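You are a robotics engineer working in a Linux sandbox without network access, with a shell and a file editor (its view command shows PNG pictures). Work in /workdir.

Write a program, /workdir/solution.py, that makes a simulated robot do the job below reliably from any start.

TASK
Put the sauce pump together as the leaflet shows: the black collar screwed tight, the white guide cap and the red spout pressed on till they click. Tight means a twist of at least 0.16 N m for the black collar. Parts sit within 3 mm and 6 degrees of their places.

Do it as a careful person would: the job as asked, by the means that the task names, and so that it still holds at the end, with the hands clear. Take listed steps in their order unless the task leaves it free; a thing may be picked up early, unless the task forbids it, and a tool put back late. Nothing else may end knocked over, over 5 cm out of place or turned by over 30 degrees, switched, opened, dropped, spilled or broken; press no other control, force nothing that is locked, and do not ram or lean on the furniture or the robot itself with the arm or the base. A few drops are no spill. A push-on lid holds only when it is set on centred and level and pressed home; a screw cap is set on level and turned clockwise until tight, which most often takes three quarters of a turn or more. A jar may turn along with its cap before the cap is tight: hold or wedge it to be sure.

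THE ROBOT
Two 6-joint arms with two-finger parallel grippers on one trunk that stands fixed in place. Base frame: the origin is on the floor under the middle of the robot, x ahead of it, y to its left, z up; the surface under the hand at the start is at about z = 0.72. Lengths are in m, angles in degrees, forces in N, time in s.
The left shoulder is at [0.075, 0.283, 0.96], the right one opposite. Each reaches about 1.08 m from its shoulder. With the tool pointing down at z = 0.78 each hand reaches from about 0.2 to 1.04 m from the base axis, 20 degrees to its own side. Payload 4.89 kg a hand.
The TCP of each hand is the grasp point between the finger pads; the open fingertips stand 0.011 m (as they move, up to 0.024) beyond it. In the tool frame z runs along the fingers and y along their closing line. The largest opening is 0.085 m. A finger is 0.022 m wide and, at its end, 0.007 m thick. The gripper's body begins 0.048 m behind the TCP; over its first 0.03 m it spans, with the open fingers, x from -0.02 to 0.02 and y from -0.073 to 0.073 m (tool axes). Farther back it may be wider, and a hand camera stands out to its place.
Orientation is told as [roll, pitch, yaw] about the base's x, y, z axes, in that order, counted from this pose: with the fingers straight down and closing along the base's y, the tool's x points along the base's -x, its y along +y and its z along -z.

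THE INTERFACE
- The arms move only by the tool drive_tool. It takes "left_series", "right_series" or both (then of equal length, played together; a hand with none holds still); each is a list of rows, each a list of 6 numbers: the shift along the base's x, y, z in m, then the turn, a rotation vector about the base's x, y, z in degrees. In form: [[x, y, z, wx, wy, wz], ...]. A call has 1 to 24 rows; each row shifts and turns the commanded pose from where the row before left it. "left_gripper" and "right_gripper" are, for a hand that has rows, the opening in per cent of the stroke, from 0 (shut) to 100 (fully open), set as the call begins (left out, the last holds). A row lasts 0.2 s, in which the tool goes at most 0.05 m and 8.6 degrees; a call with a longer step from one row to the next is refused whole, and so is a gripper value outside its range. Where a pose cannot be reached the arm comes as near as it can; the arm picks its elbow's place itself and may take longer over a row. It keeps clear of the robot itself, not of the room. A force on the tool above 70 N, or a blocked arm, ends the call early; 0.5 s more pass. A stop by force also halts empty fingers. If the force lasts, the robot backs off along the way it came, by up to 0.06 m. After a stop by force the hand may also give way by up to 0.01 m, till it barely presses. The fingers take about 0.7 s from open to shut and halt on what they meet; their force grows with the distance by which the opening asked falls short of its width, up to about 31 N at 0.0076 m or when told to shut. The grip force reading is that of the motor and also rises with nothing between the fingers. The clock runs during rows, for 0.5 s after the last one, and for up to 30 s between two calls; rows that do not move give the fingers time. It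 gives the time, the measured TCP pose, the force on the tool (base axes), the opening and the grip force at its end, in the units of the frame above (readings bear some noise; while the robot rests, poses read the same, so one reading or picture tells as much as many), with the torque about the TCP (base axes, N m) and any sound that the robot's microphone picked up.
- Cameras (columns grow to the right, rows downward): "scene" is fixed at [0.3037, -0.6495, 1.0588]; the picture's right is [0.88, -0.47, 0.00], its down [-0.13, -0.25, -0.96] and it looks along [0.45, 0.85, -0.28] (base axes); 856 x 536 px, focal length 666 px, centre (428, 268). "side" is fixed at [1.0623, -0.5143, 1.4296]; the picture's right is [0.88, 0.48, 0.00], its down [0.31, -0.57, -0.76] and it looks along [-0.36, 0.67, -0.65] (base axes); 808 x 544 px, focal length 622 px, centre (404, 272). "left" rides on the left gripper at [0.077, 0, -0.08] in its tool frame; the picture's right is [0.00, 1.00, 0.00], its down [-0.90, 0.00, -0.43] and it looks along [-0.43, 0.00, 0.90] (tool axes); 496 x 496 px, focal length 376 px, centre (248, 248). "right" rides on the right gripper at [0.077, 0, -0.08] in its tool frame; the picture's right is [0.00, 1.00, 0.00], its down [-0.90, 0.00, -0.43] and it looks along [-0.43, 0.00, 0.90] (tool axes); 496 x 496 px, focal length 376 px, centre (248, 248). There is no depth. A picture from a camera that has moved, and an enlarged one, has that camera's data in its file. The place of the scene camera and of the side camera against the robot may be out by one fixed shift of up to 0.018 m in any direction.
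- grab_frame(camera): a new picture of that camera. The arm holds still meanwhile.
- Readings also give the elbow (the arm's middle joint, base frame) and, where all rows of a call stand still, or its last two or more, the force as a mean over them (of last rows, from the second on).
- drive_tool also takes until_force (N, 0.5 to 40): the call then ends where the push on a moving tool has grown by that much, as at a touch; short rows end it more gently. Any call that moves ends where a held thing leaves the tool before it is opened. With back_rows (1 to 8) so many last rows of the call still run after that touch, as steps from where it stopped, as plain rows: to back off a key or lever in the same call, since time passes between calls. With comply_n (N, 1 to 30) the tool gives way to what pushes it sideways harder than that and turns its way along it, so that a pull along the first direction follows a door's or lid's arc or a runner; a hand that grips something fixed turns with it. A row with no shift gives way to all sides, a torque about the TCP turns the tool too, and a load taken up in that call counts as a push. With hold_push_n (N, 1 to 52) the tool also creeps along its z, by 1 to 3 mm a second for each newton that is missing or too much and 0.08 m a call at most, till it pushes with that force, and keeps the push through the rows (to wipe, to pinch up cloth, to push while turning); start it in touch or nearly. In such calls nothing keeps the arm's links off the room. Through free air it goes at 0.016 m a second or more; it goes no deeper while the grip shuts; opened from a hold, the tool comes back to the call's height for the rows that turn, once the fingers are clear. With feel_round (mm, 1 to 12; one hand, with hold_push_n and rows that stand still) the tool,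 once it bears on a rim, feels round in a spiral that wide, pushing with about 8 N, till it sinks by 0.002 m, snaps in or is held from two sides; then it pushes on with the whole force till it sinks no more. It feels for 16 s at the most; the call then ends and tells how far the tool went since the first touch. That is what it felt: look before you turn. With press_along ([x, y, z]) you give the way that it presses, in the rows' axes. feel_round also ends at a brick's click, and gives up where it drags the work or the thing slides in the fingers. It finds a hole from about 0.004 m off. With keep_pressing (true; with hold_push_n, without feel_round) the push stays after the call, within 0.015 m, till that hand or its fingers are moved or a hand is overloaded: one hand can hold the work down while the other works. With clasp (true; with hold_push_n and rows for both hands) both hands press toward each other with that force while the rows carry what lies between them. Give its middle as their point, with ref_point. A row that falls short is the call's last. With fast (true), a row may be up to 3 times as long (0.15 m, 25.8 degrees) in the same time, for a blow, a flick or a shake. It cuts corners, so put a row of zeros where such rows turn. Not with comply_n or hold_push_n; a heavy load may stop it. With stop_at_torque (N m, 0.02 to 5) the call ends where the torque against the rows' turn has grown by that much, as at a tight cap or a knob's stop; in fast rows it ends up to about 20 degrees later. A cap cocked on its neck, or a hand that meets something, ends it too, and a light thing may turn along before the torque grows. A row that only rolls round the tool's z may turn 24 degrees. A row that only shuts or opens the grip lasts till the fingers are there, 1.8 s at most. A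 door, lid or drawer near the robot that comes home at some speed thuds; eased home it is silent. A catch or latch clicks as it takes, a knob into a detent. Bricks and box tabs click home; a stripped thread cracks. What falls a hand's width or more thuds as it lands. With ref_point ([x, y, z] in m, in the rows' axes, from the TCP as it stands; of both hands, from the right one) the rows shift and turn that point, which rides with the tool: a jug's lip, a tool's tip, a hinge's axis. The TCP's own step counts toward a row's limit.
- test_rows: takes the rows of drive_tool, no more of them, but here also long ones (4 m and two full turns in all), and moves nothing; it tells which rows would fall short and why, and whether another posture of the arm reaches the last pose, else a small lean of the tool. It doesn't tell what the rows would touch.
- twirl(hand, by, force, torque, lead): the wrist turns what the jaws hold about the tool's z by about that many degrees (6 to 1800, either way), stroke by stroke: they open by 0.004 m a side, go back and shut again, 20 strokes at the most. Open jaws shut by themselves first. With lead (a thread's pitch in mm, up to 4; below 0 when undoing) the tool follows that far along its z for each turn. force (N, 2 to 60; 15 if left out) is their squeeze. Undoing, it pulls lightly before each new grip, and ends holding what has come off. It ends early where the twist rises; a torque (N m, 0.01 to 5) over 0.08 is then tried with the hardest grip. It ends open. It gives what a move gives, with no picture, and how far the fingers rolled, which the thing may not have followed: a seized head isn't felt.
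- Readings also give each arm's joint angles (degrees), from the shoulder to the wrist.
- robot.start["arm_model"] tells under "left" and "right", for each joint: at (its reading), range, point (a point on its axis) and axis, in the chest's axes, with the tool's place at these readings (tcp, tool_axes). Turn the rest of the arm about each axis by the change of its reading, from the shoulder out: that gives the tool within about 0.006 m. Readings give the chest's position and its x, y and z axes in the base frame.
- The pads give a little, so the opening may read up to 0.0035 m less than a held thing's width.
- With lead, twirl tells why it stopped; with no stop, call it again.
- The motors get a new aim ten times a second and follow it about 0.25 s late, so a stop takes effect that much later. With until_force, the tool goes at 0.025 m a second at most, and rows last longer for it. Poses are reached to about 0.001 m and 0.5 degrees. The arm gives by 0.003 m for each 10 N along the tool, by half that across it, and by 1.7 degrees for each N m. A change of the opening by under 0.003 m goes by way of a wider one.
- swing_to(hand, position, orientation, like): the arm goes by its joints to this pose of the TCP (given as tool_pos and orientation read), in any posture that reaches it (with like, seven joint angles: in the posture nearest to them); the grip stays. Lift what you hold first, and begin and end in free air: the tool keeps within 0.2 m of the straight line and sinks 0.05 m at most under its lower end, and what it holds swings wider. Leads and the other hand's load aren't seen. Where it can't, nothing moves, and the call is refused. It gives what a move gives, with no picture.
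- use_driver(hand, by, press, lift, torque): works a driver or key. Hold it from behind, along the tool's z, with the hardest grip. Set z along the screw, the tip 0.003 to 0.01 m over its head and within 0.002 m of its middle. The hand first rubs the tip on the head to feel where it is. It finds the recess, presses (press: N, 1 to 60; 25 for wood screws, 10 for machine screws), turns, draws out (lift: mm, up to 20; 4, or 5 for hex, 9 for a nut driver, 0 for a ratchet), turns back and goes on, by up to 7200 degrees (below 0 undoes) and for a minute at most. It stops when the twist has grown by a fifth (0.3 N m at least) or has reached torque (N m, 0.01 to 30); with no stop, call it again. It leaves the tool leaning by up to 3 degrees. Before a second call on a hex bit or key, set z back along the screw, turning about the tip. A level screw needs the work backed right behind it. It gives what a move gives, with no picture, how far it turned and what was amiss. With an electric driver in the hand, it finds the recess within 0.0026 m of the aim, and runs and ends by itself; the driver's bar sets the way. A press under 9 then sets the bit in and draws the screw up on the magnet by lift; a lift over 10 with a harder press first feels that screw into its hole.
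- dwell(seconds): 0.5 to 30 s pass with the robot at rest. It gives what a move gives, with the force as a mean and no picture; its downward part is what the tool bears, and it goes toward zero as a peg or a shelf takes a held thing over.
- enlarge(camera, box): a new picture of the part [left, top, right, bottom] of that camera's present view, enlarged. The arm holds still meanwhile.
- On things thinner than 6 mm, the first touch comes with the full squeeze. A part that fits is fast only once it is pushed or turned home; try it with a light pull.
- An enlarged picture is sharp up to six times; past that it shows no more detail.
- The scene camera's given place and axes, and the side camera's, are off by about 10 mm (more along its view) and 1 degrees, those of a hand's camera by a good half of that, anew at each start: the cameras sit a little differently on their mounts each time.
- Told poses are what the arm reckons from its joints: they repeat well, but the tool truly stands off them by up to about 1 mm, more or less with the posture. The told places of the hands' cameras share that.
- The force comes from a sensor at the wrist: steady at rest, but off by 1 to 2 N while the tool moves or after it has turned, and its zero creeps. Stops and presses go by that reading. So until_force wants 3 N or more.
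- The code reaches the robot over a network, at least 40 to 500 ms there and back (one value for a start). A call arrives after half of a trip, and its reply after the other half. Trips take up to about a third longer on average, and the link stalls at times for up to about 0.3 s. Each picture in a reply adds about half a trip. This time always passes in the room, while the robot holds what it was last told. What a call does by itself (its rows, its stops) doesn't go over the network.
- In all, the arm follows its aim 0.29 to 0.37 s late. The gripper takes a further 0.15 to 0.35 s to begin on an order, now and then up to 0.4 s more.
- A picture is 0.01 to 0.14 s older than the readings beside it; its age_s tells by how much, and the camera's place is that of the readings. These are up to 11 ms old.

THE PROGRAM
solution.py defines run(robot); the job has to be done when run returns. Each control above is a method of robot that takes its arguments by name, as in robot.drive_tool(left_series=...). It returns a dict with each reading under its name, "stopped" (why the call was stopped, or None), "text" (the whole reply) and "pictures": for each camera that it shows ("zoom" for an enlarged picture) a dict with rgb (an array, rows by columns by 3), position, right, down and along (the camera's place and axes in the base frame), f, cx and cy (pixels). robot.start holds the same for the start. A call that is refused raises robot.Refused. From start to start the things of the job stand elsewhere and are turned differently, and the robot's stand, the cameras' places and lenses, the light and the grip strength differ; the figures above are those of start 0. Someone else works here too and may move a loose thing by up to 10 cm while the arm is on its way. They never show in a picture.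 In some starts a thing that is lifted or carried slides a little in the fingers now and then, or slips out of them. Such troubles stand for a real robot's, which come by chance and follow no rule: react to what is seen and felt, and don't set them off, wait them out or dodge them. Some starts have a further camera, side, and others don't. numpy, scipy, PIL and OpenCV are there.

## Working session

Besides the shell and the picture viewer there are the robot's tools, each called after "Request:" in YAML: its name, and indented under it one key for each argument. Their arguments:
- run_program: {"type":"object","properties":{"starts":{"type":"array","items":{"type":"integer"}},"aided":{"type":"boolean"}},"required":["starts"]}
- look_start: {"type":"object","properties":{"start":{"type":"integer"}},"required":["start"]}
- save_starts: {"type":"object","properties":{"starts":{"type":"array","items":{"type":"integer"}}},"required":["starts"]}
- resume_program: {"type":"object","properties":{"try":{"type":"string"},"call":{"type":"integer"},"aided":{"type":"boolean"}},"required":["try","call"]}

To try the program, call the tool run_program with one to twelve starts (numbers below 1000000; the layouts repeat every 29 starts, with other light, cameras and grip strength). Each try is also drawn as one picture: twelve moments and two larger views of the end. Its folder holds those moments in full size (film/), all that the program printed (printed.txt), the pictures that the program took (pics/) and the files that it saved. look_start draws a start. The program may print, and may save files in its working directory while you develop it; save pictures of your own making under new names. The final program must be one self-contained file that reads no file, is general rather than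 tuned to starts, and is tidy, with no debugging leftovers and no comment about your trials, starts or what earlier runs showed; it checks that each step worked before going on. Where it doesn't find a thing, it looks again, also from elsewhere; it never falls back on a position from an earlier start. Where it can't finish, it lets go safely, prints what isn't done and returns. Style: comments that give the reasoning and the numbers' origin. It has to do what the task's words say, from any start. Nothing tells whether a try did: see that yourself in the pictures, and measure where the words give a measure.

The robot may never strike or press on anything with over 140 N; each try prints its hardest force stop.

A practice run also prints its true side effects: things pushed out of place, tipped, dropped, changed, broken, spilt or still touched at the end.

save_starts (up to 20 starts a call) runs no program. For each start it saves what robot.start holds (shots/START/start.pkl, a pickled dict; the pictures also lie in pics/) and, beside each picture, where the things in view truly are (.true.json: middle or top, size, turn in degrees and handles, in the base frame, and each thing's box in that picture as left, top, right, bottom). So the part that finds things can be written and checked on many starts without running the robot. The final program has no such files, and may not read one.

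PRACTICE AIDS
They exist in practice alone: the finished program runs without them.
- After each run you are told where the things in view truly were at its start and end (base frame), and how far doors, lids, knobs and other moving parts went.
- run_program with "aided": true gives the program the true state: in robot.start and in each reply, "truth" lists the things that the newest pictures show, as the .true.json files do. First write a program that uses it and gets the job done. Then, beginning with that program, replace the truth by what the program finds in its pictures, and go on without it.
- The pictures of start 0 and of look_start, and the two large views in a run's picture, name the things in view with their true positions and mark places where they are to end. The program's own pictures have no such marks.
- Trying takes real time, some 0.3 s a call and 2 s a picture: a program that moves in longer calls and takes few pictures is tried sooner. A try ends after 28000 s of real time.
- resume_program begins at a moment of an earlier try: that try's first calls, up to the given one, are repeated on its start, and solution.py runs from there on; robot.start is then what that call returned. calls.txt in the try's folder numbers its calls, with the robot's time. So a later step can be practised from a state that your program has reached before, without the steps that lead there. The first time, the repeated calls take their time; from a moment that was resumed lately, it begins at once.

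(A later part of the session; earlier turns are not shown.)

View /workdir/tmp/m1.png

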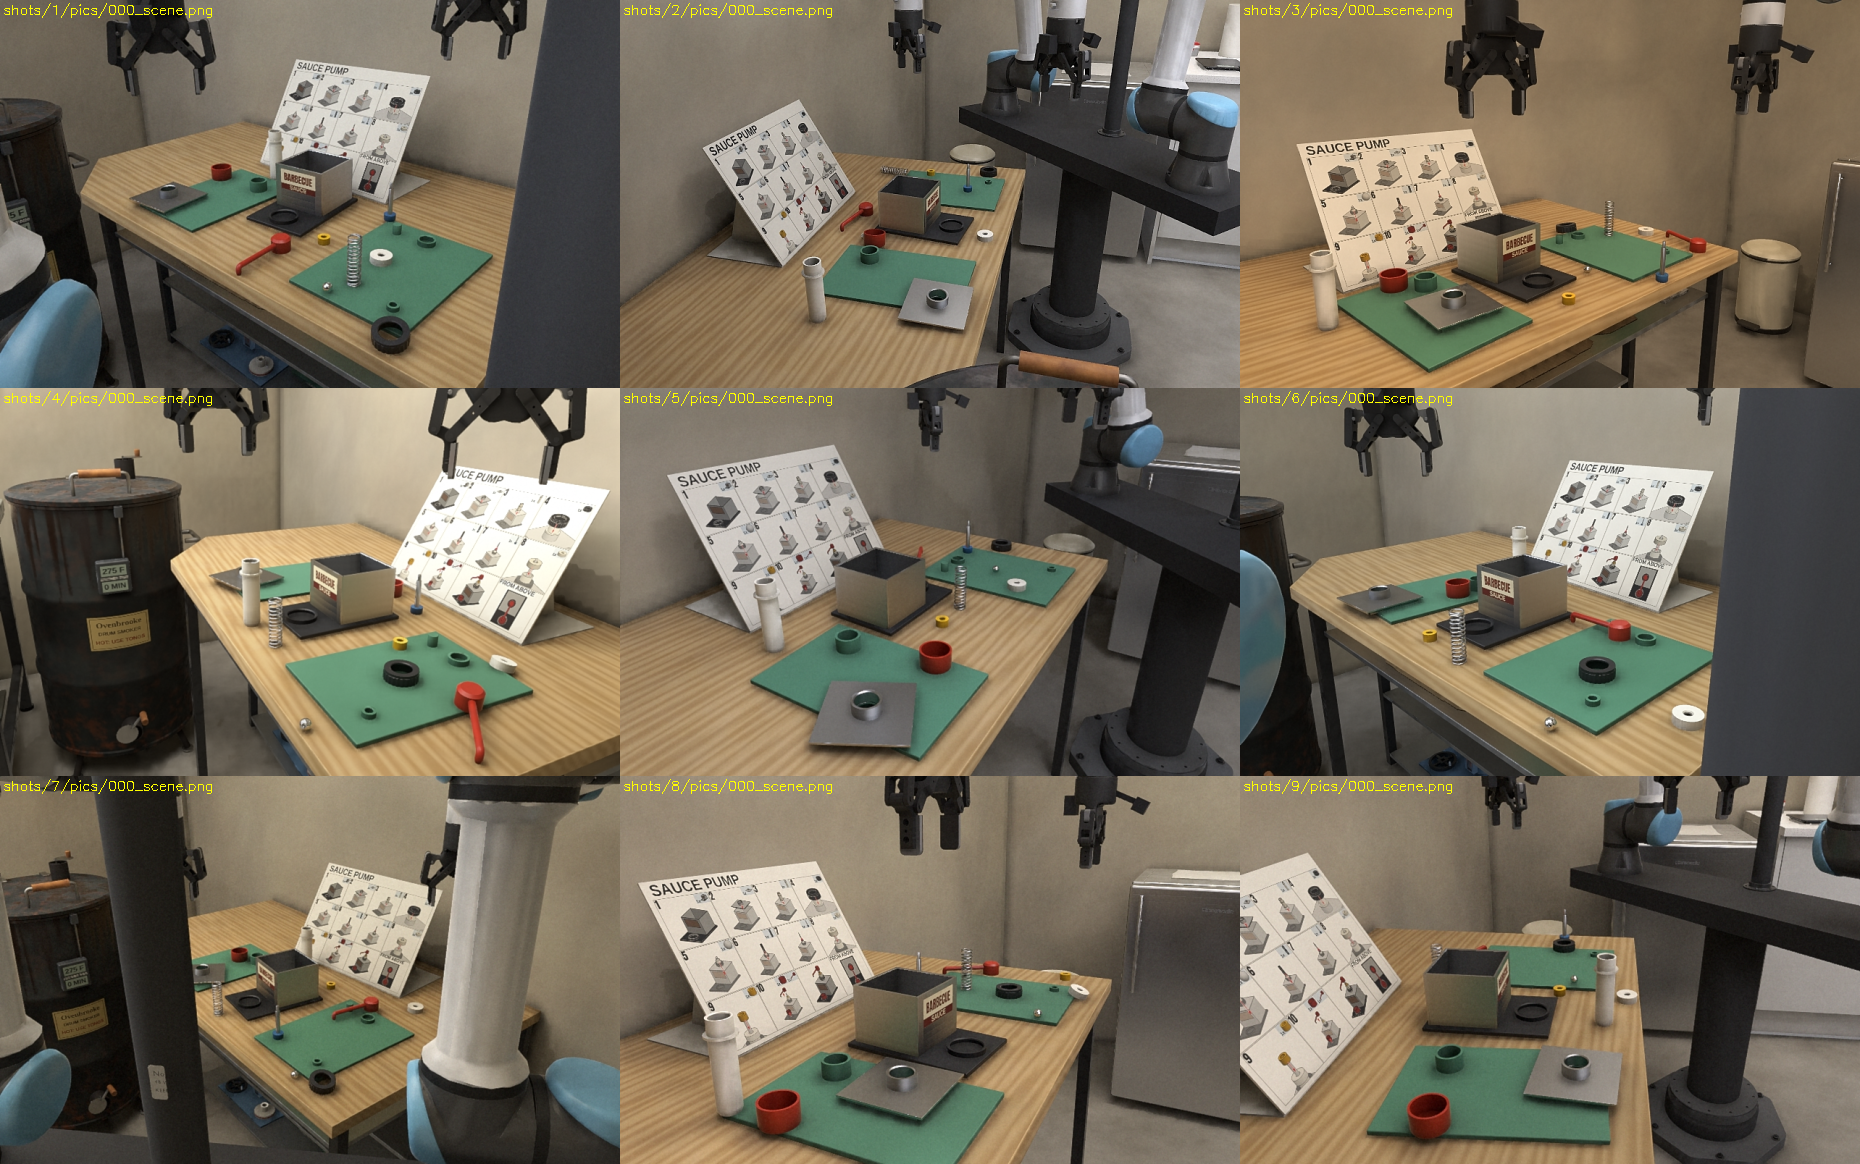

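View /workdir/tmp/m2.png

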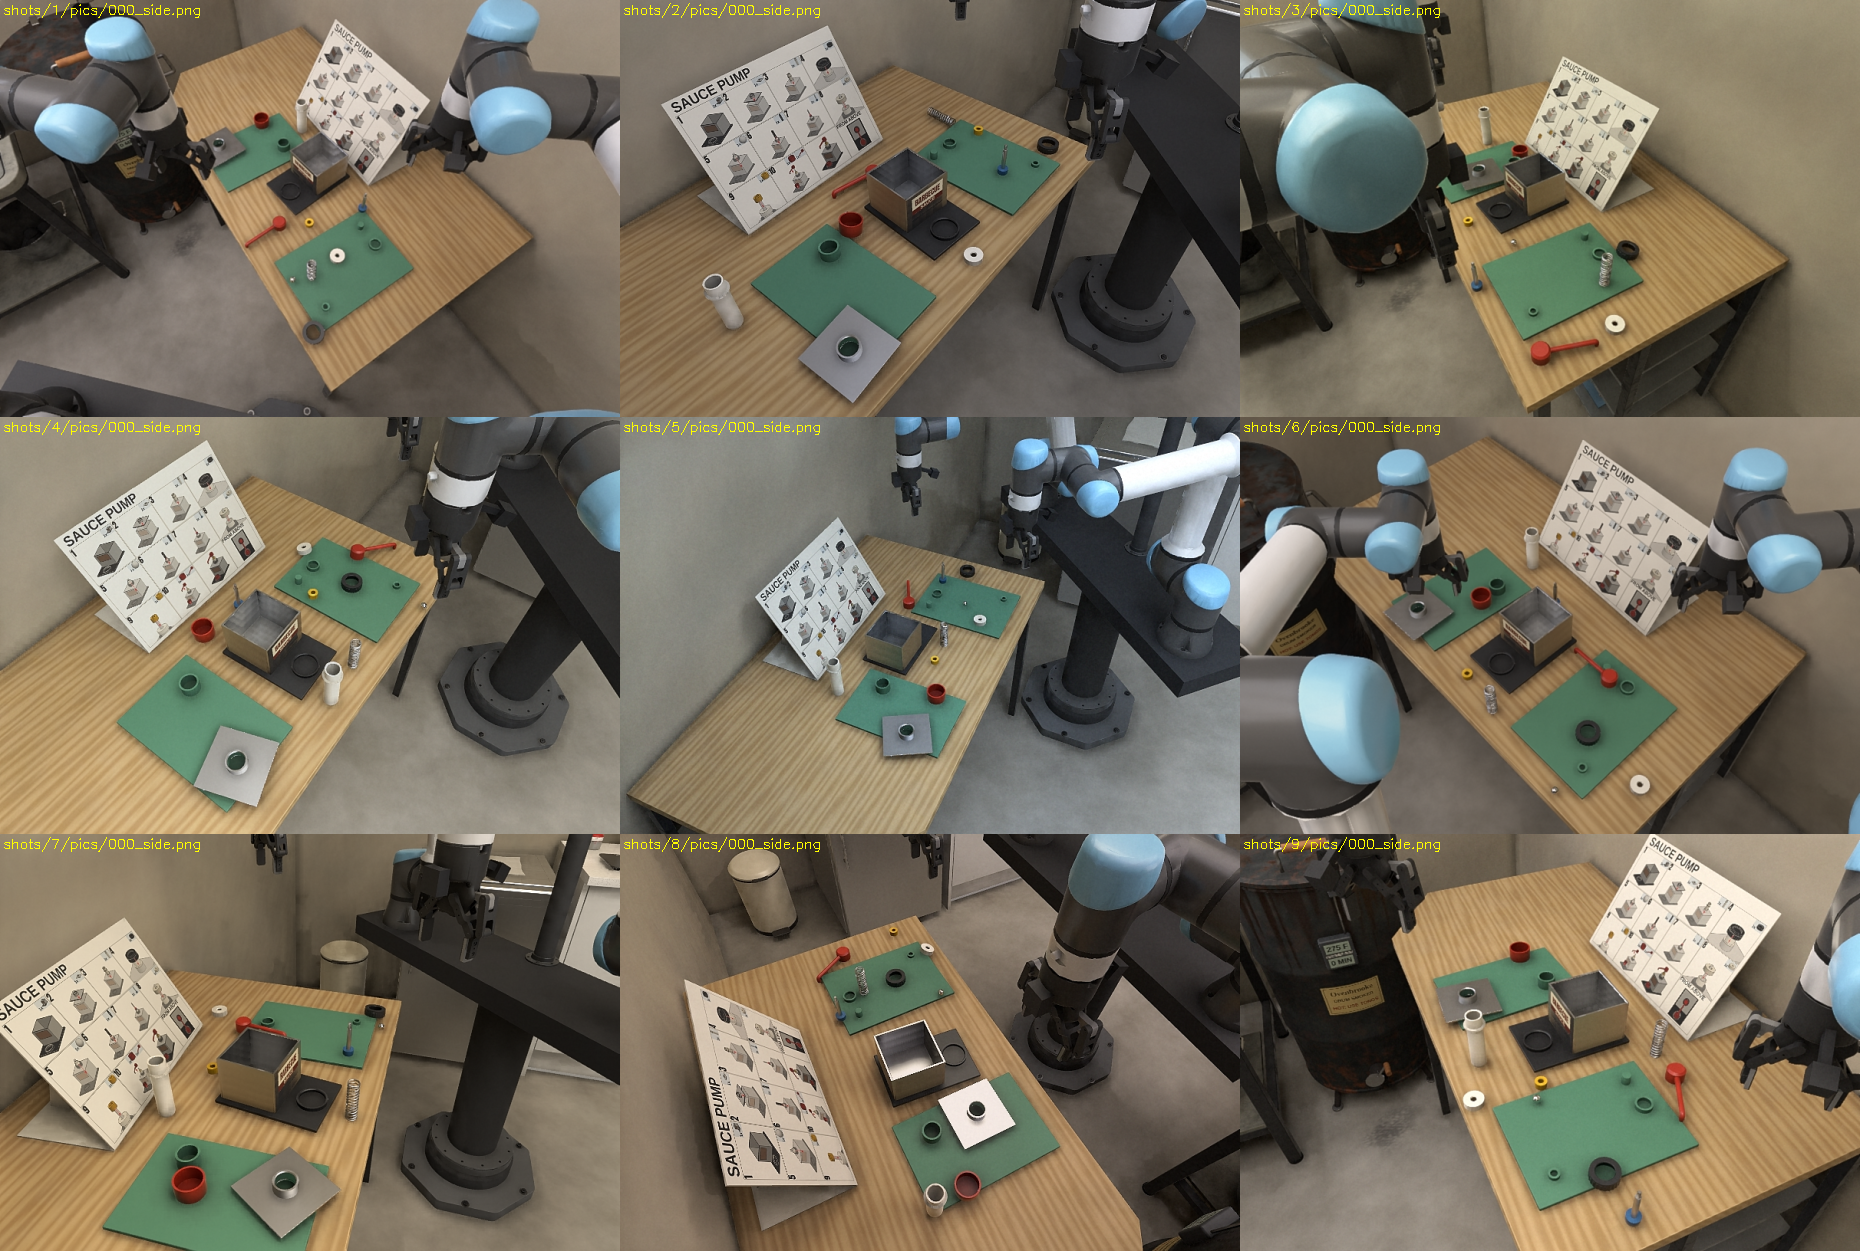

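```bash
cd /workdir; cat > solution.py <<'E'
import numpy as np
from scipy.spatial.transform import Rotation as Rot
def run(robot):
    r=robot.start
    # look at the leaflet with the left hand camera
    r=robot.swing_to(hand='left',position=[0.80,0.15,1.08],orientation=[0,-35,0])
    print(r['text'])
    r=robot.grab_frame(camera='left')
    print(r['text'])
    for y in (0,124,248):
        for x in (0,124,248):
            robot.enlarge(camera='left',box=[x,y,x+248,y+248])
E
python3 - <<'E'
import json,glob,pickle
names=['sauce pot','square pot lid','pump barrel','drip cup','valve ball','return spring','blue piston','yellow portion ring','black collar','white guide cap','red spout','pump parts board','pot lid board']
A=[]
for s in range(20):
    T={}
    for f in glob.glob(f'shots/{s}/pics/*.true.json'):
        for t in json.load(open(f))['things']: T[t['name']]=t
    A.append(T)
print(set(n for T in A for n in T))
for n in names:
    print(n)
    print('  '+' | '.join(f"{s}: {T[n]['centre'][0]:.2f},{T[n]['centre'][1]:.2f},{T[n]['centre'][2]:.3f}"+(f" y{T[n]['yaw']:.0f}" if n in('sauce pot','pump parts board','pot lid board') else '')+(f" T{T[n]['tilt']}" if T[n]['tilt'] else '') if n in T else f'{s}: -' for s,T in enumerate(A)))
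    print('  ',set(tuple(T[n]['size']) for T in A if n in T))
E
```

```text
{'white guide cap', 'pump barrel', 'drip cup', 'yellow portion ring', 'valve ball', 'sauce board', 'sauce pot', 'leaflet', 'black collar', 'take-away box right lid wing', 'blue piston', 'red spout', 'square pot lid', 'take-away box right back ear', 'pump parts board', 'take-away box right side', 'return spring', 'pot lid board', 'take-away box right front ear'}
sauce pot
  0: 0.82,0.16,0.772 y72 | 1: 0.79,0.05,0.772 y-129 | 2: 0.71,0.14,0.772 y-140 | 3: 0.83,0.23,0.772 y-85 | 4: 0.84,0.11,0.772 y-133 | 5: 0.80,0.07,0.772 y-47 | 6: 0.72,0.14,0.772 y-135 | 7: 0.78,0.08,0.772 y-142 | 8: 0.76,0.19,0.772 y-95 | 9: 0.86,0.06,0.772 y-135 | 10: 0.71,0.16,0.772 y145 | 11: 0.86,0.18,0.772 y-98 | 12: 0.81,0.12,0.772 y-113 | 13: 0.73,0.17,0.772 y-85 | 14: 0.79,0.08,0.772 y67 | 15: 0.75,0.11,0.772 y-133 | 16: 0.82,0.05,0.772 y47 | 17: 0.80,0.18,0.772 y-85 | 18: 0.75,0.12,0.772 y-161 | 19: 0.65,0.12,0.772 y49
   {(0.144, 0.216, 0.105)}
square pot lid
  0: 0.71,0.45,0.742 | 1: 0.86,0.36,0.742 | 2: 0.86,0.45,0.741 T5 | 3: 0.78,0.41,0.742 | 4: 0.95,0.35,0.742 | 5: 0.90,0.40,0.742 | 6: 0.81,0.41,0.742 | 7: 0.88,0.30,0.742 | 8: 0.72,0.35,0.742 | 9: 0.87,0.30,0.742 | 10: 0.96,0.32,0.742 | 11: 0.66,0.48,0.742 | 12: 1.00,0.41,0.742 T7 | 13: 0.74,0.38,0.742 | 14: 0.89,0.45,0.742 | 15: 0.90,0.40,0.742 | 16: 0.96,0.31,0.742 | 17: 0.66,0.35,0.742 | 18: 0.81,0.37,0.742 | 19: 0.87,0.34,0.742
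   {(0.124, 0.124, 0.029)}
pump barrel
  0: 0.67,0.34,0.791 | 1: 1.00,0.12,0.783 | 2: 1.07,0.36,0.783 | 3: 0.87,0.58,0.783 | 4: 0.75,0.24,0.783 | 5: 1.02,0.19,0.783 | 6: 1.00,0.13,0.783 | 7: 0.99,0.02,0.783 | 8: 0.89,0.49,0.791 | 9: 0.72,0.20,0.783 | 10: 0.91,0.42,0.791 | 11: 0.72,0.31,0.791 | 12: 0.98,0.18,0.791 | 13: 0.80,0.58,0.739 T87 | 14: 0.62,0.15,0.783 | 15: 1.03,0.36,0.783 | 16: 0.67,0.28,0.783 | 17: 1.04,0.42,0.783 | 18: 1.08,0.19,0.783 | 19: 0.91,0.12,0.791
   {(0.041, 0.041, 0.126)}
drip cup
  0: 0.94,0.34,0.735 | 1: 0.99,0.25,0.743 | 2: 0.86,0.16,0.739 T10 | 3: 0.93,0.44,0.743 | 4: 1.01,0.03,0.735 | 5: 0.78,0.31,0.743 | 6: 0.86,0.26,0.743 | 7: 1.01,0.22,0.743 | 8: 0.82,0.48,0.743 | 9: 1.08,0.27,0.743 | 10: 1.07,0.21,0.735 | 11: 0.79,0.45,0.743 | 12: 0.91,0.28,0.743 | 13: 0.91,0.29,0.742 T18 | 14: 0.97,0.29,0.743 | 15: 0.82,0.21,0.740 T12 | 16: 0.99,0.14,0.741 T17 | 17: 0.96,0.34,0.735 | 18: 0.94,0.15,0.741 T16 | 19: 0.70,0.26,0.740 T13
   {(0.051, 0.051, 0.03)}
valve ball
  0: 0.90,-0.06,0.736 | 1: 0.47,0.03,0.736 | 2: 0.87,0.12,0.728 T144 | 3: 0.75,0.10,0.728 | 4: 0.48,0.04,0.728 | 5: 0.55,-0.02,0.736 | 6: 0.37,0.06,0.728 | 7: 0.45,-0.03,0.728 | 8: 0.63,0.01,0.736 | 9: 0.66,0.05,0.736 | 10: 0.48,0.12,0.736 | 11: 0.66,0.14,0.728 | 12: 0.61,0.17,0.728 | 13: 0.67,-0.10,0.736 | 14: 0.41,0.05,0.736 | 15: 0.50,-0.06,0.736 | 16: 0.71,-0.02,0.728 | 17: 0.56,-0.20,0.728 | 18: 0.69,-0.14,0.728 | 19: 0.61,-0.02,0.736
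   {(0.016, 0.016, 0.016)}
return spring
  0: 0.77,-0.13,0.770 | 1: 0.49,-0.02,0.770 | 2: 0.62,-0.22,0.731 T90 | 3: 0.87,-0.11,0.770 | 4: 0.69,0.17,0.762 | 5: 0.68,0.12,0.762 | 6: 0.56,0.20,0.762 | 7: 0.69,0.20,0.762 | 8: 0.81,-0.08,0.770 | 9: 0.87,-0.12,0.762 | 10: 0.58,-0.01,0.770 | 11: 0.89,-0.19,0.770 | 12: 0.65,-0.18,0.770 | 13: 0.61,0.05,0.762 | 14: 0.44,-0.15,0.731 T90 | 15: 0.46,-0.06,0.770 | 16: 0.80,-0.09,0.762 | 17: 0.74,-0.09,0.770 | 18: 0.54,0.17,0.762 | 19: 0.80,0.13,0.762
   {(0.024, 0.023, 0.085)}
blue piston
  0: 0.72,-0.15,0.769 | 1: 0.72,-0.12,0.769 | 2: 0.51,0.02,0.769 | 3: 0.62,0.02,0.761 | 4: 0.92,-0.04,0.761 | 5: 0.57,-0.16,0.769 | 6: 0.86,0.07,0.761 | 7: 0.58,0.03,0.769 | 8: 0.90,-0.03,0.769 | 9: 0.50,-0.17,0.761 | 10: 0.91,0.09,0.761 | 11: 0.79,-0.08,0.769 | 12: 0.72,-0.11,0.769 | 13: 0.64,-0.25,0.761 | 14: 0.74,-0.00,0.733 T89 | 15: 0.56,-0.04,0.769 | 16: 0.57,-0.18,0.769 | 17: 0.81,-0.01,0.769 | 18: 0.41,0.08,0.761 | 19: 0.76,-0.00,0.761
   {(0.025, 0.025, 0.083)}
yellow portion ring
  0: 0.96,-0.04,0.727 | 1: 0.65,0.02,0.727 | 2: 0.53,-0.14,0.735 | 3: 0.68,0.23,0.727 | 4: 0.74,-0.04,0.735 | 5: 0.73,0.18,0.727 | 6: 0.64,0.27,0.727 | 7: 0.87,-0.07,0.727 | 8: 0.65,-0.26,0.727 | 9: 0.71,0.06,0.727 | 10: 0.46,-0.17,0.727 | 11: 0.95,-0.14,0.727 | 12: 0.71,0.28,0.727 | 13: 0.78,-0.01,0.735 | 14: 0.55,-0.19,0.735 | 15: 0.59,0.18,0.727 | 16: 0.46,0.08,0.727 | 17: 0.79,-0.07,0.735 | 18: 0.60,-0.12,0.735 | 19: 0.37,-0.03,0.727
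   {(0.024, 0.023, 0.014)}
black collar
  0: 0.89,-0.16,0.737 | 1: 0.35,-0.05,0.734 T11 | 2: 0.37,-0.07,0.729 | 3: 0.97,-0.06,0.734 T10 | 4: 0.64,-0.06,0.737 | 5: 0.47,-0.18,0.729 | 6: 0.50,-0.01,0.737 | 7: 0.42,-0.09,0.734 T10 | 8: 0.72,-0.08,0.737 | 9: 0.55,-0.11,0.737 | 10: 0.54,0.04,0.737 | 11: 0.73,-0.03,0.737 | 12: 0.46,0.05,0.734 T11 | 13: 0.71,0.01,0.737 | 14: 0.38,-0.03,0.735 T14 | 15: 0.85,-0.04,0.729 | 16: 0.46,-0.16,0.729 | 17: 0.82,-0.16,0.737 | 18: 0.62,0.24,0.729 | 19: 0.49,-0.17,0.737
   {(0.054, 0.054, 0.018)}
white guide cap
  0: 0.72,-0.06,0.734 | 1: 0.56,-0.07,0.734 | 2: 0.62,0.26,0.726 | 3: 0.82,-0.20,0.726 | 4: 0.73,-0.20,0.732 T16 | 5: 0.54,0.07,0.734 | 6: 0.39,-0.11,0.726 | 7: 0.77,-0.29,0.726 | 8: 0.59,-0.15,0.733 T22 | 9: 0.62,0.16,0.726 | 10: 0.34,-0.01,0.726 | 11: 0.80,-0.24,0.726 | 12: 0.51,0.12,0.726 | 13: 1.02,-0.21,0.726 | 14: 0.73,-0.08,0.726 | 15: 0.71,0.29,0.726 | 16: 0.58,-0.03,0.734 | 17: 0.64,-0.20,0.732 T16 | 18: 0.39,-0.08,0.726 | 19: 0.82,-0.02,0.726
   {(0.039, 0.039, 0.013)}
red spout
  0: 0.67,-0.25,0.733 | 1: 0.59,0.13,0.733 | 2: 0.85,0.02,0.733 | 3: 0.71,-0.20,0.733 | 4: 0.55,-0.16,0.739 T6 | 5: 0.70,-0.14,0.733 | 6: 0.67,-0.02,0.740 T2 | 7: 0.72,-0.14,0.741 | 8: 0.85,-0.21,0.733 | 9: 0.77,-0.19,0.738 T4 | 10: 0.72,-0.12,0.733 | 11: 0.66,-0.26,0.733 | 12: 0.49,-0.12,0.738 T4 | 13: 0.77,-0.23,0.738 T5 | 14: 0.53,0.02,0.741 | 15: 0.56,-0.12,0.741 | 16: 0.62,0.17,0.733 | 17: 0.73,-0.22,0.739 T5 | 18: 0.52,-0.20,0.733 | 19: 0.74,-0.11,0.733
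   {(0.038, 0.136, 0.027)}
pump parts board
  0: 0.75,-0.09,0.734 y-90 | 1: 0.54,-0.10,0.734 y-135 | 2: 0.54,-0.03,0.734 y-135 | 3: 0.80,-0.04,0.734 y-90 | 4: 0.65,-0.06,0.734 y-135 | 5: 0.54,-0.03,0.734 y-135 | 6: 0.54,-0.03,0.734 y-135 | 7: 0.61,-0.10,0.734 y-135 | 8: 0.75,-0.08,0.734 y-89 | 9: 0.65,-0.06,0.734 y-135 | 10: 0.54,-0.03,0.734 y-135 | 11: 0.75,-0.09,0.734 y-90 | 12: 0.61,-0.03,0.734 y-135 | 13: 0.75,-0.09,0.734 y-90 | 14: 0.54,-0.03,0.734 y-135 | 15: 0.55,-0.07,0.734 y-144 | 16: 0.58,-0.06,0.734 y-135 | 17: 0.75,-0.09,0.734 y-90 | 18: 0.54,-0.03,0.734 y-135 | 19: 0.54,-0.10,0.734 y-135
   {(0.22, 0.3, 0.028)}
pot lid board
  0: 0.75,0.40,0.736 y-90 | 1: - | 2: - | 3: 0.80,0.44,0.736 y-87 | 4: - | 5: - | 6: 0.88,0.31,0.736 y-138 | 7: - | 8: 0.75,0.40,0.736 y-90 | 9: - | 10: 0.88,0.32,0.736 y-135 | 11: 0.75,0.40,0.736 y-90 | 12: - | 13: 0.76,0.40,0.736 y-91 | 14: 0.93,0.33,0.736 y-129 | 15: 0.92,0.28,0.736 y-135 | 16: - | 17: 0.75,0.40,0.736 y-90 | 18: 0.88,0.32,0.736 y-135 | 19: 0.88,0.24,0.736 y-135
   {(0.2, 0.3, 0.033)}
```

Request:
run_program:
  starts: [0]
  aided: true

```text
start 0: the program ran to its end; ended at 3 s after 11 calls; force stops 0; side effects: none; picture: runs/002_start0/film.png
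truly, at the start (base frame, m): sauce pot middle [0.823, 0.162, 0.772], turned 72.0 degrees; square pot lid middle [0.715, 0.45, 0.742], turned 178.0 degrees; pump barrel middle [0.666, 0.342, 0.791], turned -65.0 degrees; drip cup middle [0.943, 0.337, 0.735], turned -97.0 degrees; valve ball middle [0.9, -0.055, 0.736], turned 73.0 degrees; return spring middle [0.766, -0.128, 0.77], turned -16.0 degrees; blue piston middle [0.724, -0.146, 0.769], turned -87.0 degrees; yellow portion ring middle [0.962, -0.039, 0.727], turned 85.0 degrees; black collar middle [0.888, -0.157, 0.737], turned 59.0 degrees; white guide cap middle [0.718, -0.063, 0.734], turned 100.0 degrees; red spout middle [0.667, -0.247, 0.733], turned -50.0 degrees; pump parts board middle [0.75, -0.085, 0.734], turned -90.0 degrees; pot lid board middle [0.75, 0.395, 0.736], turned -90.0 degrees; sauce board middle [0.755, -0.19, 0.614], turned -90.0 degrees
truly, at the end (base frame, m): sauce pot middle [0.823, 0.162, 0.772], turned 72.0 degrees; square pot lid middle [0.715, 0.45, 0.742], turned 178.0 degrees; pump barrel middle [0.666, 0.342, 0.791], turned -65.0 degrees; drip cup middle [0.943, 0.337, 0.735], turned -97.0 degrees; valve ball middle [0.9, -0.055, 0.736], turned 73.0 degrees; return spring middle [0.766, -0.128, 0.77], turned -16.0 degrees; blue piston middle [0.724, -0.146, 0.769], turned -87.0 degrees; yellow portion ring middle [0.962, -0.039, 0.727], turned 85.0 degrees; black collar middle [0.888, -0.157, 0.737], turned 59.0 degrees; white guide cap middle [0.718, -0.063, 0.734], turned 100.0 degrees; red spout middle [0.667, -0.247, 0.733], turned -50.0 degrees; pump parts board middle [0.75, -0.085, 0.734], turned -90.0 degrees; sauce board middle [0.755, -0.19, 0.614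], turned -90.0 degrees; leaflet middle [1.12, 0.223, 0.853], turned -94.0 degrees; pot lid board middle [0.75, 0.395, 0.736], turned -90.0 degrees
t: 1.9
left_tool_pos: [0.7999, 0.1501, 1.08]
left_orientation: [0.2, -35.0, 0.1]
left_ft_force: [1.6, 1.1, 0.1]
left_torque: [-0.11, 0.17, -0.13]
left_opening: 0.0852
left_finger_force: 0.1
left_joint angles: [12.5, 26.5, 0.0, 81.1, 141.9, 97.4, 10.4]
left_elbow: [0.244, 0.3721, 1.3399]
right_tool_pos: [0.6906, -0.2197, 1.0082]
right_orientation: [0.0, 0.0, 0.0]
right_ft_force: [-0.9, -0.2, -0.5]
right_torque: [0.02, -0.13, 0.0]
right_opening: 0.0852
right_finger_force: 0.0
right_joint angles: [5.9, 23.4, 0.0, 81.4, 104.8, 90.0, 6.0]
right_elbow: [0.2269, -0.396, 1.35]
chest position: [0.0001, 0.0, 0.96]
chest axes: [[1.0, -0.0002, 0.0], [0.0002, 1.0, -0.0001], [0.0, 0.0001, 1.0]]
taken
```

```bash
cd /workdir; ls -R runs/002_start0 | head -60; cat runs/002_start0/calls.txt; cat runs/002_start0/pics/*left.json
```

```text
runs/002_start0:
calls.txt
film
film.png
pics
printed.txt
solution.py

runs/002_start0/film:
00_0s.png
01_0s.png
02_0s.png
03_0s.png
04_0s.png
05_0s.png
06_3s.png
07_3s.png
08_3s.png
09_3s.png
10_3s.png
11_3s.png

runs/002_start0/pics:
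000_left.json
000_left.png
000_right.json
000_right.png
000_scene.json
000_scene.png
000_side.json
000_side.png
002_left.json
002_left.png
003_zoom.json
003_zoom.png
004_zoom.json
004_zoom.png
005_zoom.json
005_zoom.png
006_zoom.json
006_zoom.png
007_zoom.json
007_zoom.png
008_zoom.json
008_zoom.png
009_zoom.json
009_zoom.png
010_zoom.json
010_zoom.png
011_zoom.json
011_zoom.png
1 1.9 s swing_to
2 1.9 s grab_frame
3 2.1 s enlarge
4 2.2 s enlarge
5 2.3 s enlarge
6 2.5 s enlarge
7 2.6 s enlarge
8 2.7 s enlarge
9 2.9 s enlarge
10 3.0 s enlarge
11 3.1 s enlarge
{"position": [0.5429, 0.3479, 1.1175], "right": [-0.0005, 1.0, -0.0003], "down": [0.9028, 0.0006, 0.43], "along": [0.43, -0.0001, -0.9028], "f": 376.0, "cx": 248.0, "cy": 248.0, "age_s": 0.03}{"position": [0.6915, 0.1494, 1.1008], "right": [-0.0043, 1.0, 0.003], "down": [0.493, -0.0005, 0.87], "along": [0.87, 0.0053, -0.493], "f": 376.0, "cx": 248.0, "cy": 248.0, "age_s": 0.045}
```

View /workdir/runs/002_start0/film.png

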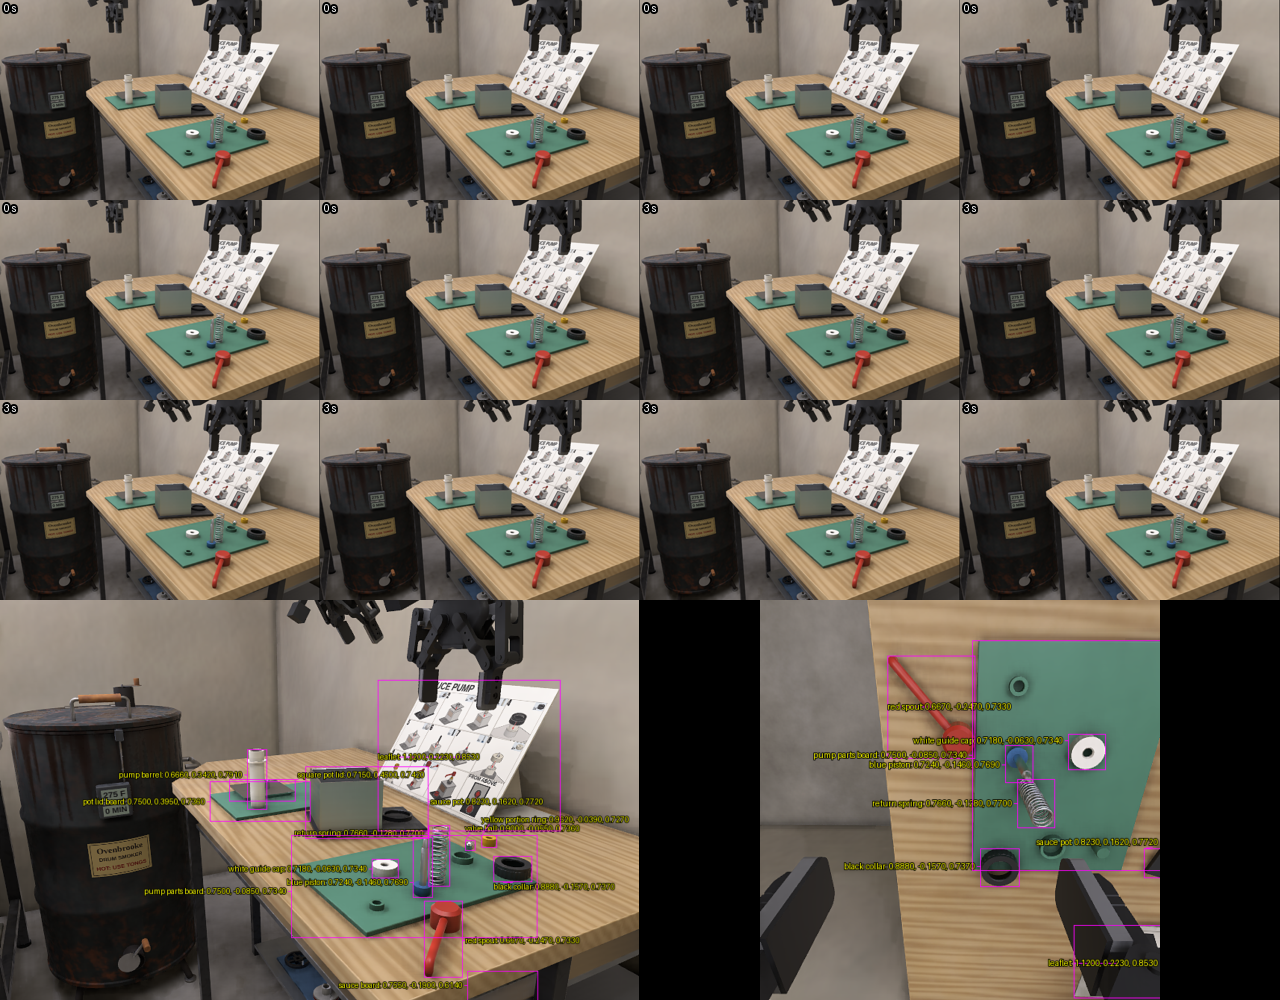

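View /workdir/runs/002_start0/pics/002_left.png

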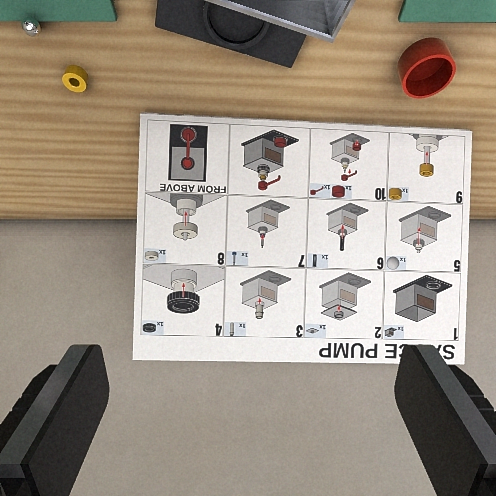

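```bash
cd /workdir; cat runs/002_start0/pics/007_zoom.json; python3 -c "
import cv2
im=cv2.imread('runs/002_start0/pics/007_zoom.png');print(im.shape)
cv2.imwrite('tmp/a.png',im[::-1,::-1])"
```

```text
{"position": [0.6914, 0.1493, 1.1011], "right": [-0.0044, 1.0, 0.0025], "down": [0.4924, -0.0001, 0.8704], "along": [0.8704, 0.0052, -0.4924], "f": 751.9, "cx": 248.0, "cy": 248.0, "age_s": 0.042}(496, 496, 3)
```

View /workdir/tmp/a.png

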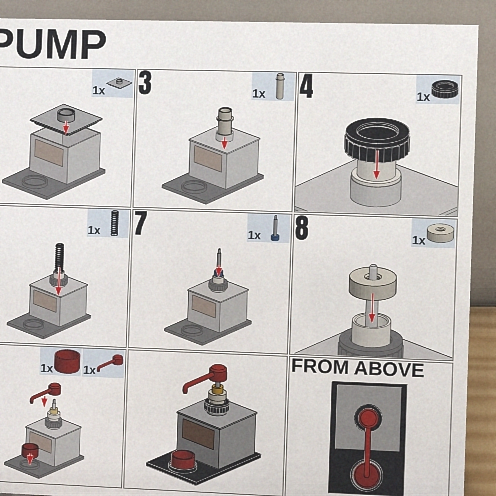

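```bash
cd /workdir; cat > solution.py <<'E'
import numpy as np, cv2
def run(robot):
    r=robot.swing_to(hand='left',position=[0.80,0.15,1.08],orientation=[0,-35,0])
    ims=[]
    for y in (302,232,158):
        row=[]
        for x in (425,346,266,186):
            p=robot.enlarge(camera='left',box=[x-44,y-44,x+44,y+44])['pictures']['zoom']
            row.append(p['rgb'][::-1,::-1,::-1])
        ims.append(np.hstack(row))
    cv2.imwrite('leaflet.png',np.vstack(ims))
E
```

```text
(no output)
```

Request:
run_program:
  starts: [0]
  aided: true

```text
start 0: the program ran to its end; ended at 4 s after 13 calls; force stops 0; side effects: none; picture: runs/003_start0/film.png
truly, at the start (base frame, m): sauce pot middle [0.823, 0.162, 0.772], turned 72.0 degrees; square pot lid middle [0.715, 0.45, 0.742], turned 178.0 degrees; pump barrel middle [0.666, 0.342, 0.791], turned -65.0 degrees; drip cup middle [0.943, 0.337, 0.735], turned -97.0 degrees; valve ball middle [0.9, -0.055, 0.736], turned 73.0 degrees; return spring middle [0.766, -0.128, 0.77], turned -16.0 degrees; blue piston middle [0.724, -0.146, 0.769], turned -87.0 degrees; yellow portion ring middle [0.962, -0.039, 0.727], turned 85.0 degrees; black collar middle [0.888, -0.157, 0.737], turned 59.0 degrees; white guide cap middle [0.718, -0.063, 0.734], turned 100.0 degrees; red spout middle [0.667, -0.247, 0.733], turned -50.0 degrees; pump parts board middle [0.75, -0.085, 0.734], turned -90.0 degrees; pot lid board middle [0.75, 0.395, 0.736], turned -90.0 degrees; sauce board middle [0.755, -0.19, 0.614], turned -90.0 degrees
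truly, at the end (base frame, m): sauce pot middle [0.823, 0.162, 0.772], turned 72.0 degrees; square pot lid middle [0.715, 0.45, 0.742], turned 178.0 degrees; pump barrel middle [0.666, 0.342, 0.791], turned -65.0 degrees; drip cup middle [0.943, 0.337, 0.735], turned -97.0 degrees; valve ball middle [0.9, -0.055, 0.736], turned 73.0 degrees; return spring middle [0.766, -0.128, 0.77], turned -16.0 degrees; blue piston middle [0.724, -0.146, 0.769], turned -87.0 degrees; yellow portion ring middle [0.962, -0.039, 0.727], turned 85.0 degrees; black collar middle [0.888, -0.157, 0.737], turned 59.0 degrees; white guide cap middle [0.718, -0.063, 0.734], turned 100.0 degrees; red spout middle [0.667, -0.247, 0.733], turned -50.0 degrees; pump parts board middle [0.75, -0.085, 0.734], turned -90.0 degrees; sauce board middle [0.755, -0.19, 0.614], turned -90.0 degrees; leaflet middle [1.12, 0.223, 0.853], turned -94.0 degrees; pot lid board middle [0.75, 0.395, 0.736], turned -90.0 degrees
```

```bash
cd /workdir; ls runs/*
```

```text
runs/002_start0:
calls.txt
film
film.png
pics
printed.txt
solution.py

runs/003_start0:
calls.txt
film
film.png
leaflet.png
pics
printed.txt
solution.py
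```

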